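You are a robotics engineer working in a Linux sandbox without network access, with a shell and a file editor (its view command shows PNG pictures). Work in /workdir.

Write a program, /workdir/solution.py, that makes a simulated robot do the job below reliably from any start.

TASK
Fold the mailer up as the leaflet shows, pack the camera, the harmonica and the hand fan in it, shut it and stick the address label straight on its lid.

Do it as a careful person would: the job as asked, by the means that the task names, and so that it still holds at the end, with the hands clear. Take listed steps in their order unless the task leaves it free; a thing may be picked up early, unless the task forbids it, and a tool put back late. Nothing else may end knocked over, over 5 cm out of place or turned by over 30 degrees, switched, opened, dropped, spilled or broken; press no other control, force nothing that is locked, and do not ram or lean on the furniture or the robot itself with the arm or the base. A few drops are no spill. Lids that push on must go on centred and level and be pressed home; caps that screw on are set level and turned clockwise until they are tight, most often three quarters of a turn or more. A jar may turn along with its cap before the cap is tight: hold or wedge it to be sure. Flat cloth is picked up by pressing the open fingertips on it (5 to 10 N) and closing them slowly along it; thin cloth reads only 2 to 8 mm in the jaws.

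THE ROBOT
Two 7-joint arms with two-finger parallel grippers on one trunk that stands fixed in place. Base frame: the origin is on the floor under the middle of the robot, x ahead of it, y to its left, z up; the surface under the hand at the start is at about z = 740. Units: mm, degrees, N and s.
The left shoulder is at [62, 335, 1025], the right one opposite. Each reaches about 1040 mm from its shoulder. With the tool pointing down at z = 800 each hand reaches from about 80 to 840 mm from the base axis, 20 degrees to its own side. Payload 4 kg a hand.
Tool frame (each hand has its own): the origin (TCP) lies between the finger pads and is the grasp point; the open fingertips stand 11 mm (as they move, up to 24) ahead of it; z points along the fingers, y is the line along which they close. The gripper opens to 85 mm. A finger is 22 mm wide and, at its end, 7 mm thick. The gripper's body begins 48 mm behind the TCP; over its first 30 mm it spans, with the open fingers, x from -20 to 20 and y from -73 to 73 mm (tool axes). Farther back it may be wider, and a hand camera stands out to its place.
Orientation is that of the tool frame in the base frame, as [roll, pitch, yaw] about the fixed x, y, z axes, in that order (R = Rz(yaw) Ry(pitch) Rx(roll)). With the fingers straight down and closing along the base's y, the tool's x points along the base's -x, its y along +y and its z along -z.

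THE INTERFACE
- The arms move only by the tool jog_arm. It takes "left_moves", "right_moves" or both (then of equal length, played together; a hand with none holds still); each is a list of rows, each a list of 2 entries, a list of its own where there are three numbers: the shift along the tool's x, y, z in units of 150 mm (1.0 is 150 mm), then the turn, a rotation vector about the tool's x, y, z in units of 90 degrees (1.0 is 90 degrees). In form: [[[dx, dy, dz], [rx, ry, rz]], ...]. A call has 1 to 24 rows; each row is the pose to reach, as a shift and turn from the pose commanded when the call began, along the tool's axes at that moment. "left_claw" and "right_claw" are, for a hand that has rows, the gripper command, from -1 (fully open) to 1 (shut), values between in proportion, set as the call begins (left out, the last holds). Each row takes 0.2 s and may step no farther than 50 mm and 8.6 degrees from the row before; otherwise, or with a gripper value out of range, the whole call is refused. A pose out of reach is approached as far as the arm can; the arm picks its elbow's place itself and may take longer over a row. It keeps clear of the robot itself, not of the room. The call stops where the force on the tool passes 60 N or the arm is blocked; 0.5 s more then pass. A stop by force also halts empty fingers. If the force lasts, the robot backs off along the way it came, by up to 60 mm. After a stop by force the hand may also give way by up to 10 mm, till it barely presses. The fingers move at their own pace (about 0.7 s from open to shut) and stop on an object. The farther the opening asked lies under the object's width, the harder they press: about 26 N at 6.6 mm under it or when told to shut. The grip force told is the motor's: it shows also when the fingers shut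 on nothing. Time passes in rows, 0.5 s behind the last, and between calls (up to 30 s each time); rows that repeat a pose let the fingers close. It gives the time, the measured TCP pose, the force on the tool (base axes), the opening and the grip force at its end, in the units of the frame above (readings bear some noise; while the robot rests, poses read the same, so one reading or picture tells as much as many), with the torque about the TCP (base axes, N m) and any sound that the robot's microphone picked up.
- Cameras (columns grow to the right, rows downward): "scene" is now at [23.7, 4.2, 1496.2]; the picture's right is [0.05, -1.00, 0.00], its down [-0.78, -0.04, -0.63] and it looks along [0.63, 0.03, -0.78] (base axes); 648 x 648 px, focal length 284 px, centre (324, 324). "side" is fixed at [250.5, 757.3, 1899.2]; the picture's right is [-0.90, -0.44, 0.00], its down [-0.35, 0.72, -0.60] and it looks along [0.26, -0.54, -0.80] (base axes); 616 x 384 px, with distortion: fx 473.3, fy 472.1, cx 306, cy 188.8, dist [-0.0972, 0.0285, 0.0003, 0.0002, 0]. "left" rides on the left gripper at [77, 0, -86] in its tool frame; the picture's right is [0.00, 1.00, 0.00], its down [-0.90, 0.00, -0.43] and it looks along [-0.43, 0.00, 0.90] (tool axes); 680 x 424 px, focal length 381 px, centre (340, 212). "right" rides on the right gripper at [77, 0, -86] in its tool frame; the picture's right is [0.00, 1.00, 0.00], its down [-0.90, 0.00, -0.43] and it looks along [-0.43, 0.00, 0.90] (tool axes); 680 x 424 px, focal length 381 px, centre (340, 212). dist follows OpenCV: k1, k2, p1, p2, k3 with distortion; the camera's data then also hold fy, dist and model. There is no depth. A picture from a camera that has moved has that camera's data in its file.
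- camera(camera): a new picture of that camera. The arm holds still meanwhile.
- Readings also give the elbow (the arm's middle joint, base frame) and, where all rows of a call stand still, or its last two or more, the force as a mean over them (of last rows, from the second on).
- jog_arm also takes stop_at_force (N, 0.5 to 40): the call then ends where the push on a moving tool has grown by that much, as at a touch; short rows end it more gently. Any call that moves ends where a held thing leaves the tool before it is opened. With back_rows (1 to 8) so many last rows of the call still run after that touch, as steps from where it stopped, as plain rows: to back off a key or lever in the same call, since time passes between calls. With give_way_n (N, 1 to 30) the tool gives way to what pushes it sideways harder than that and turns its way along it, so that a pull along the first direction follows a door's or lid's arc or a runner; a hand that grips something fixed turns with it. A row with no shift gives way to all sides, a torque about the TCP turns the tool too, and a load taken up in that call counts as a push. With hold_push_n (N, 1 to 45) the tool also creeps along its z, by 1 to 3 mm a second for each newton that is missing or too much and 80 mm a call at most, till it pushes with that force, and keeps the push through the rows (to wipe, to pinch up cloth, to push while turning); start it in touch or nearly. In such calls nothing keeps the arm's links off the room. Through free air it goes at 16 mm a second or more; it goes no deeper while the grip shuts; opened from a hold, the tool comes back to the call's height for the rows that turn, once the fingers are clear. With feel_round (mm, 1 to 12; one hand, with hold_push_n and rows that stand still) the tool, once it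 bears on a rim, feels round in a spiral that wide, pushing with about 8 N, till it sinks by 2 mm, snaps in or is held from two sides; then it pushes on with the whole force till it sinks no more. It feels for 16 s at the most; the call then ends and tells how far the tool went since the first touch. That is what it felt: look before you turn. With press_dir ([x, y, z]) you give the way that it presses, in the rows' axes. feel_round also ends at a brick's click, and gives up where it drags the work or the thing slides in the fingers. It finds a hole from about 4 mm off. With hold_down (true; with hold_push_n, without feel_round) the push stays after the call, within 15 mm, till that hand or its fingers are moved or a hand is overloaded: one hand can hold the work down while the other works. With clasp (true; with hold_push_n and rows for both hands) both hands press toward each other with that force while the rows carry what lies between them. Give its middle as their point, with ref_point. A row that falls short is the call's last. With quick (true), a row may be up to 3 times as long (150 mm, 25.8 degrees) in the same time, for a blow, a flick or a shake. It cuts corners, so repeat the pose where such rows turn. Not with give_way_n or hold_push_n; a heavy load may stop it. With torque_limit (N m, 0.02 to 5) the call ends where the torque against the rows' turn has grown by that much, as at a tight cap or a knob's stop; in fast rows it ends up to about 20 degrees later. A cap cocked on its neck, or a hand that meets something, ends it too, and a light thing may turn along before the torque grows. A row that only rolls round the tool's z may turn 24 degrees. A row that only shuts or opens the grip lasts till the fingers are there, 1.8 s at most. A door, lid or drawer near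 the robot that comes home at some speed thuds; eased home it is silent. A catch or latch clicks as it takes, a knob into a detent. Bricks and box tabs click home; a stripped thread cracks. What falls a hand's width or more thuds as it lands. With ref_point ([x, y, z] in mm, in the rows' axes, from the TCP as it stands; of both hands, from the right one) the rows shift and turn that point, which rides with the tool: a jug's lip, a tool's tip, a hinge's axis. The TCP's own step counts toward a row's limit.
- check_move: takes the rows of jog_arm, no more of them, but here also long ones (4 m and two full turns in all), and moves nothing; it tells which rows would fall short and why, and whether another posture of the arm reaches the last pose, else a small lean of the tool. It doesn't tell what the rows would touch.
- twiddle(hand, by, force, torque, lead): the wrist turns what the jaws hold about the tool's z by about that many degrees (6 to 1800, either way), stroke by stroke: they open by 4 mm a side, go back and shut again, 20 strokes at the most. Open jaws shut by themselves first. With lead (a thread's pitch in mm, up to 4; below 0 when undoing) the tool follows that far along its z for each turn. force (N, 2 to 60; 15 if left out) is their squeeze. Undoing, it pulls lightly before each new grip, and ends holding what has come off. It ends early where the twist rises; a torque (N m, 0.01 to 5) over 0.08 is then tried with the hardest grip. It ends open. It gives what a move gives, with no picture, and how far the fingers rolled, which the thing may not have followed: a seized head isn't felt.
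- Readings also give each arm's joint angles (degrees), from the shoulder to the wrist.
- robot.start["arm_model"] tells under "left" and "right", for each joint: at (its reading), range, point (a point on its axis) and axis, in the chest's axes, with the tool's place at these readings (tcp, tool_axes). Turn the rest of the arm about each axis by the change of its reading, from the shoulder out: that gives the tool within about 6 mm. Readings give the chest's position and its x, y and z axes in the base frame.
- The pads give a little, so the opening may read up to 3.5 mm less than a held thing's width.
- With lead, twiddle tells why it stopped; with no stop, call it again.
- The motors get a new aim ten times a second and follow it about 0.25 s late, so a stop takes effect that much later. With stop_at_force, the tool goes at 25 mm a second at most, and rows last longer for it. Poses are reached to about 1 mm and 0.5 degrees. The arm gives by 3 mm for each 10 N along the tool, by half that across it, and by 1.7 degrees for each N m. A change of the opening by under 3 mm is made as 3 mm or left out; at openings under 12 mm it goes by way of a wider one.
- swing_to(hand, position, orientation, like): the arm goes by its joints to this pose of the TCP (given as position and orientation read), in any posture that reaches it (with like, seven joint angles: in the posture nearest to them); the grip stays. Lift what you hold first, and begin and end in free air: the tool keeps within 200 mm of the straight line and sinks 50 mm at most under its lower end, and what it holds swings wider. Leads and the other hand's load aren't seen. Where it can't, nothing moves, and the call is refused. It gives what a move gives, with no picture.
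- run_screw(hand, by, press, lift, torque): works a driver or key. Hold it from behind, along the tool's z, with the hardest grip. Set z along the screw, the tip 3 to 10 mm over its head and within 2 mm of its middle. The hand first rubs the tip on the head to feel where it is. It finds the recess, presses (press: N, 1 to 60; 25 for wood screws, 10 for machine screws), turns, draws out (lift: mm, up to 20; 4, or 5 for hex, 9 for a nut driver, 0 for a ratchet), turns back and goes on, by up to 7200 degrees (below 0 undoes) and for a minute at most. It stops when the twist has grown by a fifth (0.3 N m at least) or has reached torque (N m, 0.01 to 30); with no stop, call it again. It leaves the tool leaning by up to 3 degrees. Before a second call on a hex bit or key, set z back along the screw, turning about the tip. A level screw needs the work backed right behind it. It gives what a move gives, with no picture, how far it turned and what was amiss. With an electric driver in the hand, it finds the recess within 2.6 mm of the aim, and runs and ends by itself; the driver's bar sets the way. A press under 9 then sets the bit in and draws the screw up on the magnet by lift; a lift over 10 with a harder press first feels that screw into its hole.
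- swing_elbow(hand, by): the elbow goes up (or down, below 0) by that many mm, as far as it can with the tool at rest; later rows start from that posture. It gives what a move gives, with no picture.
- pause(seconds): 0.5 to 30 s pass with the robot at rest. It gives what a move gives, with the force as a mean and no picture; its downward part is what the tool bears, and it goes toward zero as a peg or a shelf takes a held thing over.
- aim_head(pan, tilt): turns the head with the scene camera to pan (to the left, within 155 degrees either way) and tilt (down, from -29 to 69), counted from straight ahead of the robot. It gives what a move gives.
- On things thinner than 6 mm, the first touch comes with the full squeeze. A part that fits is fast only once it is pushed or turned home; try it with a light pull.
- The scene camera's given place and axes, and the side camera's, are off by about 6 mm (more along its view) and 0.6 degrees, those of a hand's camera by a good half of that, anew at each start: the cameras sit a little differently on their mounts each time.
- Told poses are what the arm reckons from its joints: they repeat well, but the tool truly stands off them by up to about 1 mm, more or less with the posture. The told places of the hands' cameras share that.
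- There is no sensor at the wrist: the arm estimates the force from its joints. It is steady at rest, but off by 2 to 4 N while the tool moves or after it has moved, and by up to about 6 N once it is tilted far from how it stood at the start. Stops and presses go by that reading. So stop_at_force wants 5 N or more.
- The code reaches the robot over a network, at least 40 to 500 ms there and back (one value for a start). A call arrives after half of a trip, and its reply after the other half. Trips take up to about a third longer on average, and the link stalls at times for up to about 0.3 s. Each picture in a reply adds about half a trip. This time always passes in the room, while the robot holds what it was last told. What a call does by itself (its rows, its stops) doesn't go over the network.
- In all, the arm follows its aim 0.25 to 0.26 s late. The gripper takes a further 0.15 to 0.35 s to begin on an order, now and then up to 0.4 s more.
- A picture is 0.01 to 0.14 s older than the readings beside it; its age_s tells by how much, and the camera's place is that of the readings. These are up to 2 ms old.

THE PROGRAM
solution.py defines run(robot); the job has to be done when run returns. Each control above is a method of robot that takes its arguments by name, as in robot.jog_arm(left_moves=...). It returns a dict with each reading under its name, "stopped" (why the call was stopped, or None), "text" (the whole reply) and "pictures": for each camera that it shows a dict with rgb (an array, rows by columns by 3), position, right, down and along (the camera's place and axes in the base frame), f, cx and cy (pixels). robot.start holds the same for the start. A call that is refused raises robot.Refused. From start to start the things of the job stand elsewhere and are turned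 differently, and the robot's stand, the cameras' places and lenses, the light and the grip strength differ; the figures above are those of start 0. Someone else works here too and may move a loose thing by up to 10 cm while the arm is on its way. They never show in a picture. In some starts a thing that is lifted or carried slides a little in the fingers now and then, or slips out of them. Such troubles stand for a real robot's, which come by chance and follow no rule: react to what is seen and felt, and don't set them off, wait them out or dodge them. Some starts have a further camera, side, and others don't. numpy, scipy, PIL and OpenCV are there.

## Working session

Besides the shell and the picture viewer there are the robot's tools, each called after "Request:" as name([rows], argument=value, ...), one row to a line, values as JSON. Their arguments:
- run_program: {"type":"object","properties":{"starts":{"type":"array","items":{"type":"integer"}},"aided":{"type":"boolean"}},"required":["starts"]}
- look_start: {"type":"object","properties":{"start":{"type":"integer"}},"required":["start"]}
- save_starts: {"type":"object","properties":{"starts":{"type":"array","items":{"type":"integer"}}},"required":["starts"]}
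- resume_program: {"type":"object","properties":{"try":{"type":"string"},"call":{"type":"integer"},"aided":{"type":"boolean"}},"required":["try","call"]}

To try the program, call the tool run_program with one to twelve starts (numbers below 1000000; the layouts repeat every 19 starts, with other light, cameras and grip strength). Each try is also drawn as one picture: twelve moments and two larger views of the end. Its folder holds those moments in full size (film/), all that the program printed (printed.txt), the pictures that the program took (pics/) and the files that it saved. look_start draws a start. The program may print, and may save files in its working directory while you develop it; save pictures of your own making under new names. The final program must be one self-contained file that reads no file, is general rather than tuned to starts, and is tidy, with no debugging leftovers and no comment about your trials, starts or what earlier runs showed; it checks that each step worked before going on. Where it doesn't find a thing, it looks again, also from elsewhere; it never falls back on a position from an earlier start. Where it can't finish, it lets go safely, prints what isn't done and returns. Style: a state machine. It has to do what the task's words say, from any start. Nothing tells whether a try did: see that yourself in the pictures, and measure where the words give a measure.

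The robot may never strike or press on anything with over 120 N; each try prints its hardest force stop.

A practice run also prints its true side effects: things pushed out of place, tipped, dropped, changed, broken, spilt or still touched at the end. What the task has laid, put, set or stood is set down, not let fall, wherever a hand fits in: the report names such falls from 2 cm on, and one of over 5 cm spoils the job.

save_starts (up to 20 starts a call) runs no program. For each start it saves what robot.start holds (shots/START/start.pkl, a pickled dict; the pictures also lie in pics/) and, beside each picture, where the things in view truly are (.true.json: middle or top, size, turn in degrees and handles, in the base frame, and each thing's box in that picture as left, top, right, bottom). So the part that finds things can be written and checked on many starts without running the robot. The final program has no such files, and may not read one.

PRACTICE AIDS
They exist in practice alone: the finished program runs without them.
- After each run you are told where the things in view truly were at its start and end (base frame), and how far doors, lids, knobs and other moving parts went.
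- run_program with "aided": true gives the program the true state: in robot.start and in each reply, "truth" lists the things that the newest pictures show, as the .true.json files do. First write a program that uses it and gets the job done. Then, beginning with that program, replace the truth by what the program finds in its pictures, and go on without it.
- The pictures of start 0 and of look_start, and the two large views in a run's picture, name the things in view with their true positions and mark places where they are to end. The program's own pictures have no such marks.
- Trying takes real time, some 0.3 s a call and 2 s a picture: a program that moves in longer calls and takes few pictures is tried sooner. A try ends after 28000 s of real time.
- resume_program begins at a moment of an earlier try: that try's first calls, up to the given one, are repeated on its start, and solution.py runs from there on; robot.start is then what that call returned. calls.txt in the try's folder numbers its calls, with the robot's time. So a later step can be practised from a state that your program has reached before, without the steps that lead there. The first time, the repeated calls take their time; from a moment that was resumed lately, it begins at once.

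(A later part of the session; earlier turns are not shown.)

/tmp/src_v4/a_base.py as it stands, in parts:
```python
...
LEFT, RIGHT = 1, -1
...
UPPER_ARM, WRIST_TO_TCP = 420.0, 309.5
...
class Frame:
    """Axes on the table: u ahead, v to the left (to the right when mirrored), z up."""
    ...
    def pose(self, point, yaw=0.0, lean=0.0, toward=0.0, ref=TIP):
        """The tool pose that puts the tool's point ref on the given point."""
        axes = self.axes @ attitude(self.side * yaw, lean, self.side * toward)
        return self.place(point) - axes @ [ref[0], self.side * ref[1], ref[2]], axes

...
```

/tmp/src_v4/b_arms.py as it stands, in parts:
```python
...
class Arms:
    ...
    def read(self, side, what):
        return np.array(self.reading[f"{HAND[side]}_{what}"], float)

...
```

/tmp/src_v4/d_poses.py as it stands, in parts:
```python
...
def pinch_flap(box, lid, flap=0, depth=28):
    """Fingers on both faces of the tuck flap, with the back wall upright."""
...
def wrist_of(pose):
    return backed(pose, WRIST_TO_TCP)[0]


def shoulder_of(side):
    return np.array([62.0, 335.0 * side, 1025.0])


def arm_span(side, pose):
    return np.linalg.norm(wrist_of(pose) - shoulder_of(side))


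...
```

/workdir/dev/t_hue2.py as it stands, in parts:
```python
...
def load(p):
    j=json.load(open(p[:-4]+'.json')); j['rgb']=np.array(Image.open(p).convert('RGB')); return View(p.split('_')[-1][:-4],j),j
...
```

```bash
cd /workdir && tail -c +28001 src/e_job.py; ls runs/142_start3004 runs/142_start3004/pics | head -80; grep -n -v jog_arm runs/142_start3004/calls.txt | tail -30
```

```text
} does not go all the way down")
        arms.grip(RIGHT, arms.opening(RIGHT) + margin)
        self.holding.pop(RIGHT, None)

    def floor_for(self, name):
        return CARD + max((self.items[other]["height"] for other in PACKING[name][3]), default=0)

    def set_aside(self, name, spot, height):
        """Carries the held item at a height to a free place on the table."""
        item, grasp = self.items[name], self.grasp
        x, y = free_place(self.bare, self.mailer, spot, self.items, name)
        goal = grasp[0] + [x - item["x"], y - item["y"], 0], grasp[1]
        self.arms.go(RIGHT, raised(grasp, height), raised(goal, height), step=25, carrying=True)
        self.set_down(name, goal, 30)
        self.arms.lift(RIGHT, 100)
        item.update(x=x, y=y)

    def way_in(self, name):
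        """The poses that take the held item in over the right wall, in front of the lid's wing, and to its place."""
        box, item, (position, axes), (u, v, yaw, _) = self.box(RIGHT), self.items[name], self.grasp, PACKING[name]
        reach, lean = tip_reach(item["width"]), math.degrees(math.atan2(axes[2, 0], -axes[2, 2]))
        clearance = position[2] + reach * axes[2, 2] - TABLE - item["floor"]
        points = [(u - 10, 250, 105), (u - 10, -v, 105), (u, -v, 80), (u, -v, self.floor_for(name))]
        return [box.pose(np.add(point, clearance * UP), yaw, lean, yaw, (0, 0, reach)) for point in points]

    def note_place(self, name, u, v, floor):
        x, y, _ = self.box().place((u, v, 0))
        self.items[name].update(x=x, y=y, yaw=self.mailer["yaw"] + PACKING[name][2], floor=floor)

    def retrieve(self, name):
        """Gets an item that fell in, on or beside the box on the open table, where it can be gripped afresh."""
        leaning = name == "hand fan" and self.pick_leaning(name)
        if not leaning and (self.clear_wall(name) or not self.pick_inside(name)):
            return
        gate = self.way_in(name)[0]
        self.arms.lift(RIGHT, 85, carrying=True)
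        self.arms.go(RIGHT, gate, carrying=True)
        self.grasp = raised(gate, -105)
        self.note_place(name, PACKING[name][0] - 10, -250, 0)
        self.set_aside(name, self.mailer, 105)

    def pack(self, name):
        arms = self.arms
        if name in self.brought:
            self.retrieve(name)
        self.pick(name)
        self.brought.discard(name)
        gate, *above, place = self.way_in(name)
        arms.lift(RIGHT, 50, carrying=True)
        arms.travel({RIGHT: gate}, 80, carrying=True)
        self.brought.add(name)
        arms.go(RIGHT, *above, carrying=True)
        self.set_down(name, place, 9)
        self.note_place(name, *PACKING[name][:2], self.floor_for(name))
        arms.go(RIGHT, *above[::-1], gate)
        self.look()

    # ---- shutting

    def hold_flap(self, side):
        """Pinches the tuck flap, stands the lid upright by it and presses the box on the table."""
        if self.holding.get(side) == "tuck flap":
            return
        arms = self.arms
        if -side in self.holding:
            self.let_go(-side, 60)
            self.park(-side, height=300)
            self.look({"lid": -8.0})
        box, lid, flap = self.box(side), self.mailer["lid"], self.mailer["flap"]
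        arms.travel({side: pinch_flap(box, lid, flap, depth=-15)}, 300, {side: 70})
        arms.go(side, pinch_flap(box, lid, flap), step=15)
        self.pinch(side, "tuck flap")
        arms.go(side, *(pinch_flap(box, lid * share, flap * share) for share in np.linspace(1, 0, 4)))
        for _ in range(4):
            arms.lift(side, -2)
            if arms.force(side)[2] > 8:
                break
        self.mailer.update(lid=0.0, flap=0.0)

    def fold_wing(self, side):
        """Folds that side's wing far over, so that it springs back to square."""
        arms = self.arms
        self.hold_flap(-side)
        box = self.box(side)

        def push(angle, gap=0):
            spot = outside("wing", 208, 137, back=90, wing=angle)
            return box.touch(spot, 25, 60, np.interp(angle, [40, 165], [85, 125]), gap)

        arms.travel({side: backed(push(0, 16), 45)}, 150, {side: 0})
        arms.go(side, push(0, 16), step=20)
        arms.go(side, *(push(angle) for angle in range(0, 171, 10)))
        arms.wait(2)
        arms.go(side, *(push(angle) for angle in range(160, 60, -10)))
        arms.back_off(side, 80)
        self.look({("wing", side): 95.0})
        require(self.mailer["wing", side] > 84, "a wing does not stay in")

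    def fold_flap(self):
        side = next(iter(self.holding), RIGHT)
        self.hold_flap(side)
        box = self.box(side)
        self.arms.go(side, *(pinch_flap(box, -flap / 4, flap) for flap in [*range(0, 101, 10), *range(90, 45, -10)]))
        self.let_go(side, 40, distance=50)
        self.arms.go(side, *(pinch_flap(box, -flap / 4, flap, depth=-35) for flap in range(50, -1, -10)))
        self.park(side, height=300)
        self.look({"flap": 45.0, "lid": -10.0})
        require(self.mailer["flap"] > 25, "the tuck flap does not stay folded")

    def shut_lid(self):
        """The open left hand spans flap and lid and leads them in, against a right finger behind the back wall."""
        arms, box, opening = self.arms, self.box(), 68
        near_tip = (0, opening / 2, tip_reach(opening))
        lid, flap = self.mailer["lid"], self.mailer["flap"]

        def stop(gap):
            return self.box(RIGHT).touch(outside("back", 112, 0, back=90), 90, 60, 62, gap)

        def span(lid, flap, radius=47, gap=0):
            spot, normal = outside("flap", 257.3 + radius, 0, back=90, lid=lid, flap=flap)
            spot = spot + gap * normal
            on_lid, lid_normal = outside("lid", 200, 0, back=90, lid=lid)
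            far_tips = {lean: spot + opening * np.array([cos(lean), 0, sin(lean)]) for lean in range(40)}
            clear = (lean for lean, tip in far_tips.items() if (tip - on_lid) @ lid_normal > 0)
            return box.pose(spot, 90, next(clear, 0) if lid > 35 else 0, 180, near_tip)

        def on_top(z, u=-75):
            return box.pose((u, 0, z), 90, 0, 180, near_tip)

        arms.travel({RIGHT: backed(stop(25), 170)}, 120, {RIGHT: 0})
        arms.go(RIGHT, stop(25))
        arms.travel({LEFT: span(lid, flap, 40, 25)}, 290, {LEFT: opening})
        arms.go(LEFT, span(lid, flap, 40), step=10)
        arms.go(LEFT, *(span(*key) for key in np.linspace((lid, flap, 40), (25, 62, 45), 9)))
        arms.go(RIGHT, stop(6), stop(-1), step=6)
        arms.go(LEFT, *(span(*key) for key in np.linspace((25, 62), (45, 95), 9)))
        arms.go(LEFT, *(span(*key) for key in np.linspace((45, 95), (52, 115), 6)))
        arms.go(LEFT, span(56, 114), span(60, 112), span(64, 110))
        arms.go(LEFT, span(68, 107, 39), span(72, 104, 31), span(76, 101, 23))
        arms.go(LEFT, on_top(88, -70), on_top(80), on_top(70), step=3)
        arms.move({LEFT: [on_top(90)], RIGHT: [stop(25)]}, step=4)
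        arms.move({LEFT: [on_top(180)], RIGHT: [backed(stop(25), 150)]})
        self.look({"lid": 90.0, "flap": 90.0})
        require(self.mailer["lid"] > 79 and self.mailer["flap"] > 70, "the lid does not stay shut")
        self.mailer.update(lid=90.0, flap=90.0)

    # ---- labelling

    def peel_label(self):
        """Pinches a corner of the label's free edge, folds it up and peels the label off its feeder from there."""
        arms, eyes = self.arms, self.eyes
        if LEFT in self.holding:
            return
        for _ in range(4):
            above = watching(LEFT, (self.label["x"], self.label["y"], FEEDER_TOP), 20, 250)
            arms.travel({LEFT: above}, 200, {LEFT: 85})
            seen = eyes.find_label(eyes.view("left")) or self.search(eyes.find_label, [LEFT], self.label)
            require(seen, "the label was not found")
            moved, self.label = apart(seen, self.label), seen
            if moved < 15:
                break
        feeder = Frame.of(self.label)
        require(np.linalg.norm(feeder.origin - self.box().origin) > 160, "the label is not on its feeder")
        slant, steepest = peeling_angles(feeder)
        for depth in (19, 14, 9):
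            along = LABEL[0] / 2 - depth + 11 * sin(slant)
            astride = pinch_tab(feeder, (-along - 1, 24, FEEDER_TOP + 1), 12, slant)
            arms.travel({LEFT: backed(astride, 55)}, 170 if depth == 19 else 0, {LEFT: 22})
            if not arms.go(LEFT, astride, step=12, stop_at_force=7):
                break
        else:
            raise Trouble("the fingers met the feeder")
        arms.grip(LEFT, 0)
        require(self.has("label"), "the label is not in the fingers")
        self.holding[LEFT], self.grasp, self.hold = "label", astride, {"along": along, "across": 24.0, "slant": slant}

        def at(middle, tab):
            back, up = (30 * part(middle) + (along - 15) * part(tab) for part in (cos, sin))
            return pinch_tab(feeder, (15 - back, 24, FEEDER_TOP + up), min(tab, steepest), slant)

        arms.go(LEFT, *(at(0, tab) for tab in range(20, 91, 10)), carrying=True)
        arms.go(LEFT, *(at(middle, 90) for middle in (5, 10, 20, 35, 50, 65)), step=3, carrying=True)
        arms.go(LEFT, raised(at(65, 90), 65), step=3, carrying=True)
        require(self.has("label"), "the label slipped from the fingers")

    def on_label(self, height):
        """The edges of the spread right fingertips over the far part of the label, leaning away from the left hand."""
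        return self.box(RIGHT).pose((34, 15, LID_TOP + height), 0, 20, 0, (-11, 0, tip_reach(44)))

    def see_label(self, cameras, flat):
        """Where the label lies on the lid, going by so much of its length from its far edge."""
        views = [self.eyes.view(camera) for camera in cameras]
        label = {"flat": flat, **{name: self.mailer[name] for name in ("x", "y", "yaw")}}
        label, found = self.eyes.fit(views, "label on card", label_shape, label, {"x": 15, "y": 15, "yaw": 8})
        require(found > 0.3, "the label is not seen on the lid")
        return label

    def lay_label(self):
        """Lays the label's far half on the lid, turns it till it lies straight there, and holds it down."""
        arms, box, hold = self.arms, self.box(), self.hold

        def leaning(slack, angle, slope):
            """The label leans on its far edge at an angle and sags by some slack, with the pinched part at a slope."""
            chord = hold["along"] + LABEL[0] / 2 - slack
            point = (LABEL[0] / 2 - chord * cos(angle), hold["across"], LID_TOP + chord * sin(angle))
            return pinch_tab(box, point, slope, hold["slant"])

        self.park(RIGHT)
        arms.go(LEFT, pinch_tab(box, (10, 24, 200), 90, hold["slant"]), step=25, carrying=True)
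        arms.go(LEFT, raised(leaning(0, 63, 56), 25), step=15, carrying=True)
        keys = ((-2, 63, 56), (-1, 52, 60), (3, 44, 72), (9, 38, 82), (17, 30, 90))
        arms.go(LEFT, *(leaning(*key) for key in keys), step=3)
        for _ in range(4):
            label = self.see_label(["right"], 24)
            if abs(label["yaw"] - self.mailer["yaw"]) < 1 and apart(label, self.mailer) < 7:
                break
            arms.go(LEFT, carried(arms.aim[LEFT], label, self.mailer), step=3, swing=2)
        arms.travel({RIGHT: self.on_label(35)}, 150, {RIGHT: 44})
        arms.go(RIGHT, self.on_label(14), self.on_label(-10), step=4)
        require(arms.force(RIGHT)[2] > 6, "the label is not held down")

    def press_label(self):
        """Lets the label slide off the fingers lengthwise and presses it down all over."""
        arms = self.arms
        if self.holding.pop(LEFT, None):
            arms.grip(LEFT, 12)
            arms.shift(LEFT, self.box().way((-35, 0, 0)), step=4)
            arms.back_off(LEFT, 60, step=20)
            self.park(LEFT, height=200)
            arms.lift(RIGHT, 35, step=10)
        self.look({"lid": 90.0})
        label = Frame.of(self.see_label(CAMERAS, LABEL[0]))
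        arms.travel({RIGHT: label.pose((34, 0, LID_TOP + 30))}, 120, {RIGHT: 0})
        for u in (34, 12, -12, -34):
            depth = 6 + (34 - u) / 30
            heights = (12, 2, -depth, -depth, -depth, 12)
            for row in ((0, 21, 42), (-21, -42)):
                arms.go(RIGHT, *(label.pose((u, v, LID_TOP + height)) for v in row for height in heights))
        arms.lift(RIGHT, 60)
        self.look({"lid": 90.0})
        require(self.mailer["lid"] > 79, "the lid does not stay shut")
        require(abs(self.see_label(CAMERAS, LABEL[0])["yaw"] - self.mailer["yaw"]) < 6, "the label is not straight")

    # ---- trouble

    def put_back(self, side, name):
        """Takes an item or the label back to where it was picked up."""
        self.arms.travel({side: raised(self.grasp, 35)}, 115 if name in ITEMS else 200, carrying=True)
        if name in ITEMS:
            self.set_down(name, self.grasp, 30)
        else:
            self.arms.go(side, raised(self.grasp, 5), step=10)

    def recover(self, for_good):
        """Lets go, draws the hands clear and looks at the mailer anew. The label is kept for another try."""
        arms = self.arms
        arms.aim = {side: arms.pose(side) for side in HAND}
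        for side in HAND:
            held = self.holding.pop(side, "base")
            if held in (*ITEMS, "label") and self.has(held):
                if held == "label" and not for_good:
                    self.holding[side] = held
                    arms.lift(side, 50, step=10)
                    continue
                with suppress(Trouble):
                    self.put_back(side, held)
            if held != "base":
                arms.grip(side, min(85, arms.opening(side) + 30))
            arms.back_off(side, 70, step=20)
        for side in HAND:
            if side not in self.holding:
                arms.unwind(side)
        if self.mailer:
            self.look({name: self.mailer[name] for name in FOLDS if name not in self.locked})


# Each state's action, what it is applied to, and the state that follows once its check is passed.
STATES = {
    "find the things": (Job.survey, (), "make room"),
    "make room": (Job.make_room, (), "raise the front wall"),
    "raise the front wall": (Job.raise_front, (), "raise the back wall"),
    "raise the back wall": (Job.raise_back, (), "set the front wall upright"),
    "set the front wall upright": (Job.set_front, (), "fold the right ears in"),
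    "fold the right ears in": (Job.fold_ears, (RIGHT,), "fold the left ears in"),
    "fold the left ears in": (Job.fold_ears, (LEFT,), "raise the left wall"),
    "raise the left wall": (Job.raise_side, (LEFT,), "raise the right wall"),
    "raise the right wall": (Job.raise_side, (RIGHT,), "lock the left wall"),
    "lock the left wall": (Job.lock_side, (LEFT,), "lock the right wall"),
    "lock the right wall": (Job.lock_side, (RIGHT,), "press the walls home"),
    "press the walls home": (Job.seat_walls, (), "pack the camera"),
    "pack the camera": (Job.pack, ("camera",), "pack the harmonica"),
    "pack the harmonica": (Job.pack, ("harmonica",), "pack the hand fan"),
    "pack the hand fan": (Job.pack, ("hand fan",), "fold the right wing"),
    "fold the right wing": (Job.fold_wing, (RIGHT,), "fold the left wing"),
    "fold the left wing": (Job.fold_wing, (LEFT,), "fold the tuck flap"),
    "fold the tuck flap": (Job.fold_flap, (), "shut the lid"),
    "shut the lid": (Job.shut_lid, (), "peel the label"),
    "peel the label": (Job.peel_label, (), "lay the label on"),
    "lay the label on": (Job.lay_label, (), "press the label down"),
    "press the label down": (Job.press_label, (), None),
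}
# The state to go back to after trouble, where that is not the same one.
FALLBACKS = {"lock the left wall": "raise the left wall", "lock the right wall": "raise the right wall",
             "lay the label on": "peel the label"}
TRIES = 6


def run(robot):
    job, state, failures = Job(robot), next(iter(STATES)), Counter()
    while state:
        action, arguments, following = STATES[state]
        try:
            action(job, *arguments)
            state = following
        except Trouble as trouble:
            failures[state] += 1
            for_good = failures[state] == TRIES
            for _ in range(2):
                with suppress(Trouble):
                    job.recover(for_good)
                    break
            if for_good:
                undone = list(STATES)[list(STATES).index(state):]
                print(f"Stopped because {trouble}. Not done: {', '.join(undone)}.")
                return
            state = FALLBACKS.get(state, state)
runs/142_start3004:
calls.txt
film
film.png
pics
printed.txt
solution.py

runs/142_start3004/pics:
000_left.json
000_left.png
000_right.json
000_right.png
000_scene.json
000_scene.png
000_side.json
000_side.png
003_scene.json
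003_scene.png
006_left.json
006_left.png
007_right.json
007_right.png
010_left.json
010_left.png
011_right.json
011_right.png
013_right.json
013_right.png
016_scene.json
016_scene.png
038_scene.json
038_scene.png
039_right.json
039_right.png
053_scene.json
053_scene.png
062_scene.json
062_scene.png
071_scene.json
071_scene.png
072_left.json
072_left.png
073_right.json
073_right.png
078_scene.json
078_scene.png
092_scene.json
092_scene.png
093_left.json
093_left.png
094_right.json
094_right.png
112_scene.json
112_scene.png
113_right.json
113_right.png
117_scene.json
117_scene.png
118_left.json
118_left.png
119_right.json
119_right.png
136_scene.json
136_scene.png
137_left.json
137_left.png
148_scene.json
148_scene.png
149_left.json
149_left.png
153_scene.json
153_scene.png
154_left.json
154_left.png
155_right.json
155_right.png
170_scene.json
170_scene.png
171_right.json
218:218 418.6 s camera
219:219 418.7 s camera
220:220 418.8 s camera
231:231 435.7 s camera
232:232 435.8 s camera
233:233 435.9 s camera
235:235 440.6 s camera
237:237 442.7 s camera
248:248 462.9 s camera
249:249 463.0 s camera
250:250 463.1 s camera
252:252 469.7 s camera
254:254 471.1 s camera
265:265 491.1 s camera
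266:266 491.2 s camera
267:267 491.3 s camera
269:269 497.1 s camera
271:271 498.5 s camera
280:280 512.3 s swing_to
283:283 519.0 s swing_to
286:286 522.9 s camera
287:287 523.0 s camera
288:288 523.1 s camera
290:290 529.6 s camera
292:292 534.3 s camera
294:294 537.3 s camera
296:296 538.7 s camera
307:307 557.6 s camera
308:308 557.7 s camera
309:309 557.8 s camera
```

```bash
cd /workdir && sed -n 305,330p runs/142_start3004/calls.txt; ls runs/142_start3004/film; cat dev/b.py; sed -n 1,60p dev/x.py | head -5; cat dev/lg.py
```

```text
305 554.0 s jog_arm
306 557.6 s jog_arm
307 557.6 s camera
308 557.7 s camera
309 557.8 s camera
310 564.6 s jog_arm
311 565.4 s jog_arm
312 566.2 s jog_arm
313 567.0 s jog_arm
314 567.8 s jog_arm
315 568.5 s jog_arm
316 569.3 s jog_arm
317 570.1 s jog_arm
318 570.8 s jog_arm
319 571.6 s jog_arm
320 572.3 s jog_arm
321 573.1 s jog_arm
322 573.8 s jog_arm
323 574.9 s jog_arm
324 576.0 s jog_arm
325 576.9 s jog_arm
326 577.6 s jog_arm
327 578.4 s jog_arm
328 579.1 s jog_arm
329 579.9 s jog_arm
330 580.7 s jog_arm
00_0s.png
01_37s.png
02_82s.png
03_112s.png
04_164s.png
05_221s.png
06_306s.png
07_410s.png
08_461s.png
09_491s.png
10_558s.png
11_622s.png
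"""python3 dev/b.py [run[,run...] state-prefix [nth]] [stop=state]  : dev build"""
import sys,glob,pickle,base64,zlib,os,json
a=[x for x in sys.argv[1:] if '=' not in x]; o=dict(x.split('=') for x in sys.argv[1:] if '=' in x)
src='\n'.join(open(f).read().rstrip('\n')+'\n\n' for f in sorted(glob.glob('/workdir/src/*.py'))).rstrip('\n')+'\n'
if a==['final']: open('/workdir/solution.py','w').write(src); sys.exit()
extra=''
if a:
    all_=[]
    for r in a[0].split(','):
        d=(glob.glob(f'/workdir/runs/{r}') or sorted(glob.glob(f'/workdir/runs/{r}*')))[0]
        C=[c for c in (pickle.load(open(f,'rb')) for f in sorted(glob.glob(d+'/ck_*.pkl'))) if c['state'].startswith(a[1])]
        c=C[int(a[2]) if len(a)>2 else 0]; print('resume',os.path.basename(d),'call',c['calls'],c['state'])
        c['t']=next((e['t'] for e in map(json.loads,open(d+'/log.jsonl')) if e['n']==c['calls'] and 't' in e),0)
        all_.append(c)
    extra+='RESUME=%r\n'%base64.b64encode(zlib.compress(pickle.dumps(all_)))
extra+='TRIES=%s\n'%o.get('tries',4)
if o.get('tries')=='1': extra+='Job.recover=lambda s,f:None\n'
if 'stop' in o: extra+='STOP=%r\n'%o['stop']
if 'x' in o: extra+=open('/workdir/dev/'+o['x']+'.py').read()+'\n'
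open('/workdir/solution.py','w').write(src+open('/workdir/dev/hooks.py').read()+'\n'+extra+open('/workdir/dev/hooks2.py').read())
INJ=[None]; JOB=[None]
_go=Arms.go
def _inject(self,side,*poses,**k):
    if INJ[0] is not None and k.get('carrying') and len(poses)==2 and poses[0][0][2]>poses[1][0][2]+20 and 'step' not in k:
        box=JOB[0].box(); v,INJ[0]=INJ[0],None
"""python3 dev/lg.py run from to : log in the mailer's frame"""
import sys,json,glob,pickle
MOCK=1
for f in ('a_base','b_arms'): exec(open(f'/workdir/src/{f}.py').read())
exec(open('/workdir/dev/hooks.py').read())
d=sorted(glob.glob(f'/workdir/runs/{sys.argv[1]}*'))[0]; a,b=int(sys.argv[2]),int(sys.argv[3]); want=sys.argv[4].split(',') if len(sys.argv)>4 else None
m=None; prev={}; R_={}
for l in open(d+'/log.jsonl'):
    e=json.loads(l)
    if e['control']=='look': m={(k if isinstance(k,str) else tuple(k)):v for k,v in e['after']}; continue
    if m is None and e['n']>=a:
        m=[c['job']['mailer'] for c in (pickle.load(open(f,'rb')) for f in sorted(glob.glob(d+'/ck_*.pkl'))) if c['calls']<e['n']][-1]
    o=[]; R_.update(e); e={**R_,'truth':e.get('truth',[])}
    if 'left_position' not in e or 'right_position' not in e: continue
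    for s,h in HAND.items():
        p=np.array(e[h+'_position']); R=Rotation.from_euler('xyz',e[h+'_orientation'],degrees=True).as_matrix(); w=e[h+'_grip_width']; f=np.array(e[h+'_contact_force'])
        if m and (h not in prev or np.abs(prev[h]-np.r_[p,w,f]).max()>1.5):
            B=Frame.of(m); o.append('%s(%.0f %.0f %.0f) w%.1f f(%.0f %.0f %.0f)'%(h[0].upper(),*B.local(p+R[:,2]*tip_reach(min(w,85))),w,*(f@B.axes)))
        prev[h]=np.r_[p,w,f]
    if not a<=e['n']<=b or e['control']=='camera': continue
    T={t['name']:t for t in e.get('truth',[])}
    if 'mailer' in T and m: o.append('M(%.0f %.0f %.0f %.0f)'%(*Frame.of(m).local(T['mailer']['centre']),wrap(T['mailer']['yaw']+90-m['yaw'])))
    o+=['%s=%.0f'%(short(KEY[n]),t['now']) for n,t in T.items() if n in KEY and (not want or short(KEY[n]) in want)]
    o+=['%s(%.0f %.0f %.0f %.0f)'%(n,*Frame.of(m).local(t['centre']),wrap(t['yaw']-m['yaw'])) for n,t in T.items() if want and n in want and n not in KEY]
    print(e['n'],e['control'][:3],*o,*e['heard'],e['stopped'] or '',*e['short'])
    if e['n']>=b: break
```

View /workdir/runs/142_start3004/film.png

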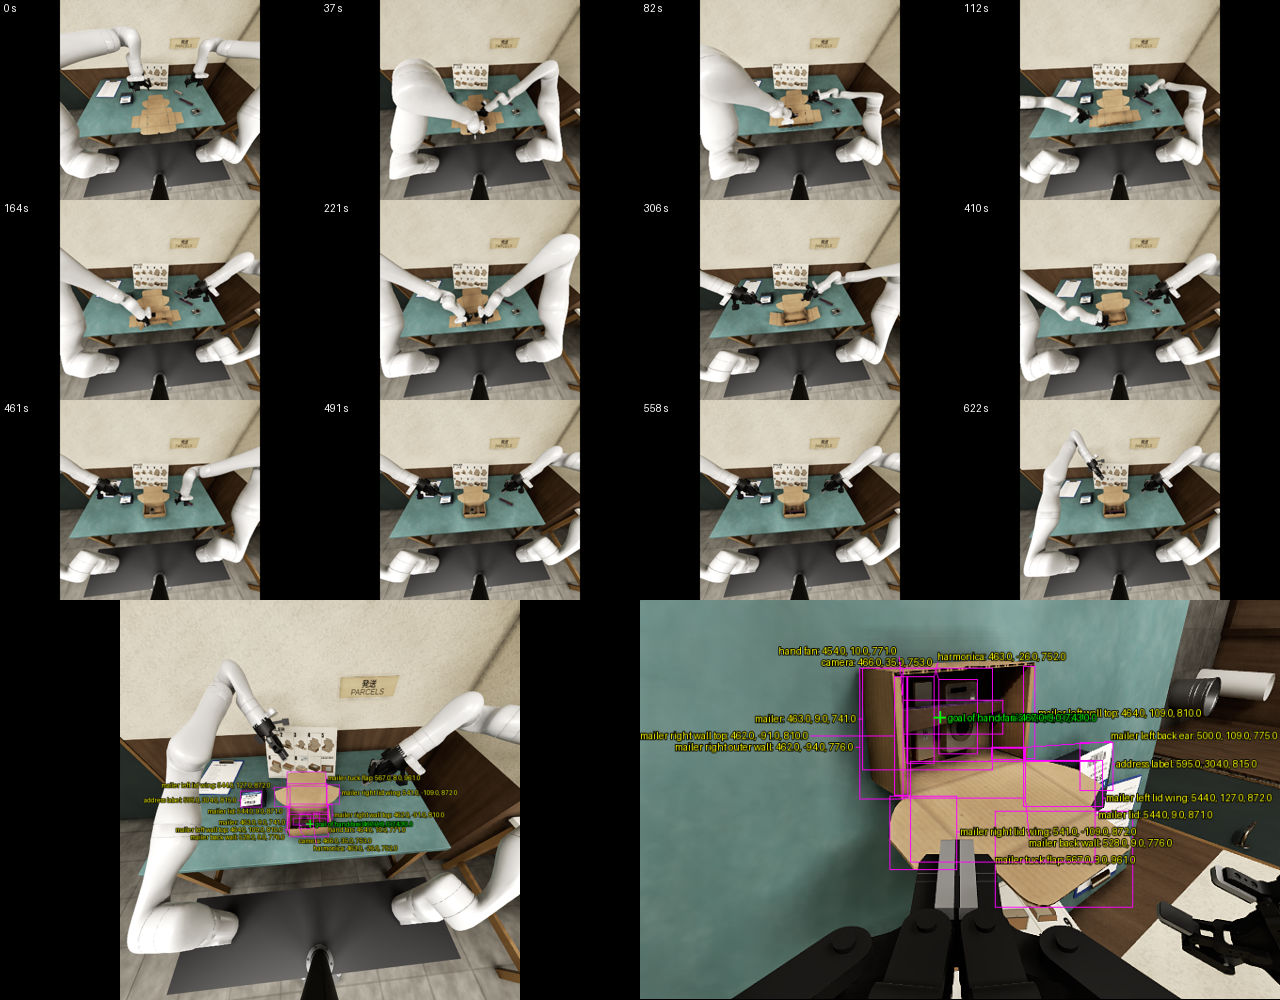

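```bash
cd /workdir && cat dev/hooks.py dev/hooks2.py; cat > /tmp/probe.py <<'EOF'
import numpy as np
def run(robot):
    print(robot.start["text"][:2500])
    print(robot.start.get("arm_model"))
EOF
cp /tmp/probe.py solution.py
```

```text
# ---- development hooks
import json,pickle
MOCK='MOCK' in globals()
LOG=None if MOCK else open('log.jsonl','w')
SH={'mailer ':'','left ':'L','right ':'R','front ':'f','back ':'b','inner wall':'in','outer wall':'out','wall top':'top','lid wing':'wing','tuck flap':'tuck'}
KEY={'mailer front wall':'front','mailer back wall':'back','mailer lid':'lid','mailer tuck flap':'flap'}
for _s,_n in HAND.items():
    for _k,_v in {'front ear':'front_ear','back ear':'back_ear','lid wing':'wing','outer wall':'outer','wall top':'top','inner wall':'inner'}.items(): KEY[f'mailer {_n} {_k}']=(_v,_s)
WHICH=[0]; TRUE={}; CALLS=[0]
_call=Arms.call
def _logged(self,control,**k):
    r=_call(self,control,**k); CALLS[0]+=1
    if control!='camera': TRUE.clear()
    TRUE.update({t['name']:t for t in r.get('truth',[])})
    if LOG:
        LOG.write(json.dumps({'n':CALLS[0],'control':control,'camera':k.get('camera'),**{a:b for a,b in r.items() if a not in('pictures','arm_model','text')},'heard':re.findall(r"heard:.*",r['text']),'short':re.findall(r".*short by.*",r['text']),
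            'pos':r['pictures'][k['camera']]['position'] if control=='camera' else None},default=lambda o:o.tolist())+'\n'); LOG.flush()
    return r
Arms.call=_logged
def short(k): return k if isinstance(k,str) else 'RL'[k[1]>0]+k[0].replace('_ear','E').replace('front','f').replace('back','b')
def compare(m):
    o=[]
    if 'mailer' in TRUE:
        t=TRUE['mailer']; o.append('err %.0f %.0f %.0f'%(m['x']-t['centre'][0],m['y']-t['centre'][1],wrap(m['yaw']-t['yaw']-90)))
    for k in FOLDS:
        t=[TRUE[n]['now'] for n in KEY if KEY[n]==k and n in TRUE]
        if t and abs(t[0]-m[k])>3: o.append('%s=%.0f(%.0f)'%(short(k),m[k],t[0]))
        elif abs(m[k])>4 and abs(m[k]-90)>4: o.append('%s=%.0f'%(short(k),m[k]))
    return '[%.0f %.0f %.1f] '%(m['x'],m['y'],m['yaw'])+' '.join(o)


# ---- development hooks on the job
import base64,zlib,traceback,time
RESUME=globals().get('RESUME'); STOP=globals().get('STOP')
_look=Job.look
def _seen(self,expected=None,hands=None):
    before=dict(self.mailer); _look(self,expected,hands)
    if LOG: LOG.write(json.dumps({'n':CALLS[0],'control':'look','before':[[k,v] for k,v in before.items()],'expected':[[k,v] for k,v in (expected or {}).items()],'after':[[k,v] for k,v in self.mailer.items()]})+'\n')
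    print('  #%d'%CALLS[0],compare(self.mailer))
Job.look=_seen
def _snapshot(job):
    return dict(job={k:v for k,v in vars(job).items() if k not in('arms','eyes')},mounts=job.eyes.mounts,aim=job.arms.aim,calls=CALLS[0])
def _wrapped(state,action):
    def f(job,*a):
        print('%s #%d t%.0f'%(state,CALLS[0],job.arms.reading['t']))
        pickle.dump({**_snapshot(job),'state':state},open('ck_%04d.pkl'%CALLS[0],'wb'))
        if state==STOP: raise SystemExit
        try: return action(job,*a)
        except Trouble as t: print('  TROUBLE #%d'%CALLS[0],t); FAILS.append('%s: %s'%(state,str(t)[:70])); raise
    return f
FAILS=[]
for _k,_v in list(STATES.items()): STATES[_k]=(_wrapped(_k,_v[0]),*_v[1:])
_init=Job.__init__
def _resumed(self,robot):
    _init(self,robot)
    if RESUME:
        _all=pickle.loads(zlib.decompress(base64.b64decode(RESUME)))
        d=min(_all,key=lambda c:1.0*abs(c['t']-robot.start['t'])+sum(np.linalg.norm(c['aim'][s][0]-self.arms.pose(s)[0]) for s in HAND))
        WHICH[0]=[c is d for c in _all].index(True); d['job'].pop('begun',None)
        for _i in d['job']['items'].values(): _i.setdefault('floor',0)
        vars(self).update(d['job']); self.eyes.mounts=d['mounts']; self.arms.aim=d['aim']; CALLS[0]=d['calls']
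        for k in list(STATES):
            if k==d['state']: break
            STATES[k]=STATES.pop(k)
Job.__init__=_resumed
_run=run
def run(robot):
    import builtins,io
    out=open('out.txt','w'); p=builtins.print; last=[]
    def quiet(*a,**k): p(*a,**k,file=out); out.flush(); last.append(' '.join(map(str,a)))
    globals()['print']=quiet
    try: _run(robot)
    except SystemExit: pass
    except Exception: quiet(traceback.format_exc()[-700:])
    p('\n'.join(l[:130] if l.startswith('Stopped') else l for l in last[-2:])[-800:]); p('FAILS',FAILS)
```

Request:
resume_program(try="142_start3004", call=311)

```text
start 3004: the program ran to its end; ended at 565 s after 0 calls; force stops 0; side effects: none; picture: runs/143_start3004/film.png
truly, at the start (base frame, mm): mailer middle [373.0, -15.0, 741.0], turned -89.0 degrees; camera middle [422.0, -415.0, 750.0], turned -77.0 degrees; mailer inside top [377.0, -15.0, 743.0], turned -89.0 degrees; harmonica middle [704.0, -291.0, 749.0], turned 48.0 degrees; hand fan middle [559.0, -345.0, 748.0], turned -129.0 degrees; address label middle [595.0, 304.0, 815.0], turned -86.0 degrees; mailer right inner wall middle [377.0, -228.0, 741.0], turned to 0.0 degrees (shut 90.0, open 0.0); mailer right back ear middle [473.0, -142.0, 741.0], turned to 0.0 degrees (shut 90.0, open 0.0); mailer left back ear middle [467.0, 116.0, 741.0], turned to 0.0 degrees (shut 90.0, open 0.0); mailer right lid wing middle [571.0, -129.0, 741.0], turned to 0.0 degrees (shut 90.0, open 0.0); mailer right wall top middle [376.0, -191.0, 741.0], turned to 0.0 degrees (shut 90.0, open 0.0); mailer left outer wall middle [370.0, 123.0, 741.0], turned to 0.0 degrees (shut 90.0, open 0.0); mailer back wall middle [471.0,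 -13.0, 741.0], turned to -0.0 degrees (shut 90.0, open 0.0); mailer left wall top middle [369.0, 161.0, 741.0], turned to 0.0 degrees (shut 90.0, open 0.0); mailer left lid wing middle [566.0, 107.0, 741.0], turned to 0.0 degrees (shut 90.0, open 0.0); mailer right outer wall middle [376.0, -153.0, 741.0], turned to 0.0 degrees (shut 90.0, open 0.0)
truly, at the end (base frame, mm): mailer middle [463.0, 9.0, 741.0], turned -90.0 degrees; camera middle [466.0, 35.0, 753.0], turned 0.0 degrees; mailer inside top [467.0, 9.0, 743.0], turned -90.0 degrees; harmonica middle [463.0, -26.0, 752.0], turned 179.0 degrees; hand fan middle [454.0, 10.0, 771.0], turned -90.0 degrees; address label middle [595.0, 304.0, 815.0], turned -86.0 degrees; mailer tuck flap middle [567.0, 8.0, 961.0], turned to -0.6 degrees (shut 90.0, open 0.0); mailer left lid wing middle [544.0, 127.0, 872.0], turned to 0.9 degrees (shut 90.0, open 0.0); mailer lid middle [544.0, 9.0, 871.0], turned to -13.4 degrees (shut 90.0, open 0.0); mailer right lid wing middle [541.0, -109.0, 872.0], turned to 5.0 degrees (shut 90.0, open 0.0); mailer left wall top middle [464.0, 109.0, 810.0], turned to 90.4 degrees (shut 90.0, open 0.0); mailer back wall middle [528.0, 9.0, 776.0], turned to 89.2 degrees (shut 90.0, open 0.0); mailer right wall top middle [462.0, -91.0, 810.0], turned to 92.3 degrees (shut 90.0, open 0.0); mailer left back ear middle [500.0, 109.0, 775.0], turned to 89.6 degrees (shut 90.0, open 0.0); mailer left inner wall middle [464.0, 106.0, 776.0], turned to 89.0 degrees (shut 90.0, open 0.0); mailer left outer wall middle [464.0, 113.0, 776.0], turned to 89.6 degrees (shut 90.0, open 0.0)
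truly, parts that move: mailer right inner wall turns from 90 (shut) to 0 (open) degrees: 0 at the start, -0.2 to 99.7 on the way, 87.1 at the end; mailer right back ear turns from 90 (shut) to 0 (open) degrees: 0 at the start, -3 to 90 on the way, 89.6 at the end; mailer left back ear turns from 90 (shut) to 0 (open) degrees: 0 at the start, -3 to 90 on the way, 89.6 at the end; mailer right lid wing turns from 90 (shut) to 0 (open) degrees: 0 at the start, 0 to 20.3 on the way, 5 at the end; mailer right wall top turns from 90 (shut) to 0 (open) degrees: 0 at the start, -0.2 to 99.3 on the way, 92.3 at the end; mailer left outer wall turns from 90 (shut) to 0 (open) degrees: 0 at the start, 0 to 90.4 on the way, 89.6 at the end; mailer back wall turns from 90 (shut) to 0 (open) degrees: -0 at the start, -0 to 89.2 on the way, 89.2 at the end; mailer left wall top turns from 90 (shut) to 0 (open) degrees: 0 at the start, -1.3 to 98.8 on the way, 90.4 at the end
t: 565.4
left_position: [593.8, 71.9, 1040.8]
left_orientation: [151.6, -27.8, -84.9]
left_contact_force: [0.8, 0.7, -1.0]
left_moment: [-0.35, 0.39, 0.14]
left_grip_width: 70.8
left_gripper_force: 0.1
left_joint angles: [4.5, 65.4, -50.1, 16.7, 6.7, 116.9, 60.5]
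left_elbow: [439.9, 307.8, 1204.0]
left hand out of reach, approached as far as the arm can: row 1 (row 1: joint 6 at its end (1 is at the shoulder); short by 6.0 mm and 2.0 degrees)
right_position: [437.4, -221.3, 1058.3]
right_orientation: [140.0, 0.1, -179.9]
right_contact_force: [-0.7, -0.9, -1.3]
right_moment: [0.25, -0.23, -0.23]
right_grip_width: 0.0
right_gripper_force: 25.1
right_joint angles: [-63.2, 48.7, -94.5, 99.8, 14.0, 64.5, 151.9]
right_elbow: [189.9, -614.0, 1308.0]
left joints allow a turn about the tool's z of: [120.0, -240.0]
chest position: [0.1, 0.0, 1024.7]
chest axes: [[1.0, 0.0, 0.0], [0.0, 1.0, 0.0], [0.0, 0.0, 1.0]]
head pan, tilt: [-4.8, 51.6]
{'left': {'at': [17.23, 22.22, -21.94, 75.92, 8.2, 83.46, 141.37], 'range': [[-175.0, 175.0], [-126.0, 126.0], [-175.0, 175.0], [2.0, 145.0], [-175.0, 175.0], [-117.0, 117.0], [-175.0, 175.0]], 'point': [[60.0, 330.0, -128.4], [61.6, 335.1, 0.0], [139.5, 317.7, 194.8], [211.6, 289.1, 390.4], [369.5, 154.9, 367.3], [451.6, 89.0, 355.2], [451.4, 89.1, 187.7]], 'axis': [[0.0, 0.0, -1.0], [0.2962, 0.9551, 0.0], [0.3612, -0.112, 0.9258], [0.6051, 0.7835, -0.1413], [0.7761, -0.6201, -0.115], [0.6242, 0.7812, 0.0004], [-0.0007, 0.0011, -1.0]], 'slides': [False, False, False, False, False, False, False], 'tcp': [451.3, 89.2, 45.7], 'tool_axes': [[-1.0, 0.0, 0.0007], [0.0, 1.0, 0.0011], [-0.0007, 0.0011, -1.0]]}, 'right': {'at': [-35.95, 39.23, -66.03, 81.88, 35.81, 81.62, 149.73], 'range': [[-175.0, 175.0], [-126.0, 126.0], [-175.0, 175.0], [2.0, 145.0], [-175.0, 175.0], [-117.0, 117.0], [-175.0, 175.0]], 'point': [[60.0, -330.0, -128.4], [56.8, -334.4, 0.0], [160.8, -417.6, 163.0], [266.4, -491.0, 329.6], [442.6, -382.7, 303.1], [533.1, -329.9, 287.7], [533.3, -329.8, 120.3]], 'axis': [[0.0, 0.0, 1.0], [0.5871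, 0.8095, 0.0], [-0.512, 0.3713, -0.7746], [-0.3345, 0.7444, 0.578], [-0.8556, -0.497, 0.1449], [-0.5024, 0.8646, -0.0011], [-0.0013, 0.0005, 1.0]], 'slides': [False, False, False, False, False, False, False], 'tcp': [533.5, -329.9, -21.8], 'tool_axes': [[-1.0, 0.0019, -0.0013], [0.0019, 1.0, -0.0005], [0.0013, -0.0005, -1.0]]}}
```

```bash
cd /workdir && python3 dev/b.py final && cat > dev/t_flap.py <<'EOF'
import glob,json,pickle
MOCK=1
for f in ('a_base','b_arms','c_eyes','d_poses'): exec(open(f'/workdir/src/{f}.py').read())
R=Rotation.from_euler('xyz',[151.6,-27.8,-84.9],degrees=True).as_matrix(); p=np.array([593.8,71.9,1040.8])
def hook(side,pose):
    s=arm_span(side,pose); b=math.degrees(math.acos((wrist_of(pose)-shoulder_of(side))@pose[1][:,2]/s)); return round(s),round(b),round(b+0.11*s-195)
print(R.round(2),hook(LEFT,(p,R)), WRIST_TO_TCP)
box=Frame(463,9,0,LEFT)
for lid,flap in ((-13,0),(-20,0),(-13,-10),(-25,-5),(-13,-20),(0,0)):
    q=pinch_flap(box,lid,flap,depth=-15); print(lid,flap,q[0].round(),q[1][:,2].round(2),hook(LEFT,q),hook(LEFT,(np.r_[q[0][:2],1040],q[1])))
for d in sorted(glob.glob('runs/1[0-3]*')):
    try: C=[c for c in (pickle.load(open(f,'rb')) for f in sorted(glob.glob(d+'/ck_*.pkl'))) if c['state'].startswith('fold the right wing')]
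    except Exception as e: continue
    if not C: continue
    m=C[0]['job']['mailer']; n=C[0]['calls']
    L=[e for e in map(json.loads,open(d+'/log.jsonl')) if n<e['n']<=n+2 and 'left_joint angles' in e]
    if L: print(d[5:],'%.0f %.0f %.1f lid %.0f flap %.0f'%(m['x'],m['y'],m['yaw'],m['lid'],m['flap']),L[0]['left_joint angles'],L[0]['short'])
EOF
python3 dev/t_flap.py
```

```text
[[ 0.08 -0.9  -0.44]
 [-0.88  0.14 -0.45]
 [ 0.47  0.42 -0.78]] (725, 127, 12) 309.5
-13 0 [ 577.   54. 1029.] [-0.2  -0.42 -0.88] (659, 117, -6) (664, 118, -4)
-20 0 [ 604.   54. 1021.] [-0.31 -0.42 -0.85] (704, 120, 3) (712, 121, 5)
-13 -10 [ 594.   54. 1023.] [-0.35 -0.42 -0.83] (707, 122, 5) (713, 123, 7)
-25 -5 [ 629.   54. 1009.] [-0.45 -0.42 -0.78] (758, 125, 13) (768, 127, 16)
-13 -20 [ 609.   54. 1015.] [-0.49 -0.42 -0.76] (751, 127, 15) (758, 129, 17)
0 0 [ 527.   54. 1034.] [-0.   -0.42 -0.91] (568, 111, -22) (571, 111, -21)
100_start47 459 4 -1.3 lid -10 flap -2 [-1.8, 46.5, -42.5, 55.3, 2.2, 84.3, 58.8] []
100_start49 462 6 -0.1 lid -13 flap -1 [-1.3, 49.9, -43.2, 49.6, 3.1, 88.6, 57.2] []
100_start52 462 8 -0.3 lid -14 flap -0 [-0.7, 49.8, -41.5, 49.1, 2.0, 88.8, 58.3] []
100_start53 461 9 -0.2 lid -14 flap 0 [-1.2, 49.1, -41.2, 50.5, 1.5, 87.9, 58.4] []
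100_start54 462 9 -0.2 lid -15 flap 2 [-1.1, 49.1, -41.5, 50.2, 2.1, 87.9, 58.6] []
100_start55 461 8 -0.6 lid -13 flap 0 [-1.6, 48.8, -42.3, 51.3, 2.4, 87.2, 58.7] []
100_start56 462 10 0.2 lid -13 flap -1 [-1.9, 49.3, -42.7, 50.9, 2.4, 88.0, 57.8] []
119_start7 461 9 -0.1 lid -12 flap -1 [-4.3, 49.1, -48.9, 53.9, 7.1, 85.5, 55.5] []
131_start1029 462 9 -0.1 lid -13 flap -0 [-2.0, 47.9, -42.2, 52.8, 2.2, 86.2, 58.2] []
131_start2015 461 10 0.3 lid -16 flap 1 [-0.7, 50.6, -41.0, 47.6, 1.8, 90.1, 58.1] []
131_start2017 462 8 -0.2 lid -13 flap -0 [-1.1, 49.1, -41.5, 50.4, 1.8, 87.9, 58.4] []
131_start2018 461 7 -0.8 lid -13 flap -2 [-0.6, 50.3, -42.1, 48.5, 2.2, 89.7, 58.0] []
131_start2024 463 9 -0.2 lid -14 flap 1 [-1.3, 48.8, -41.8, 50.9, 2.4, 87.3, 58.3] []
131_start2027 483 8 0.1 lid -14 flap -0 [1.1, 53.1, -40.7, 41.5, 2.9, 93.1, 58.4] []
131_start2029 462 -2 -0.5 lid -13 flap -1 [0.2, 49.0, -40.8, 50.0, 1.3, 87.7, 58.1] []
```

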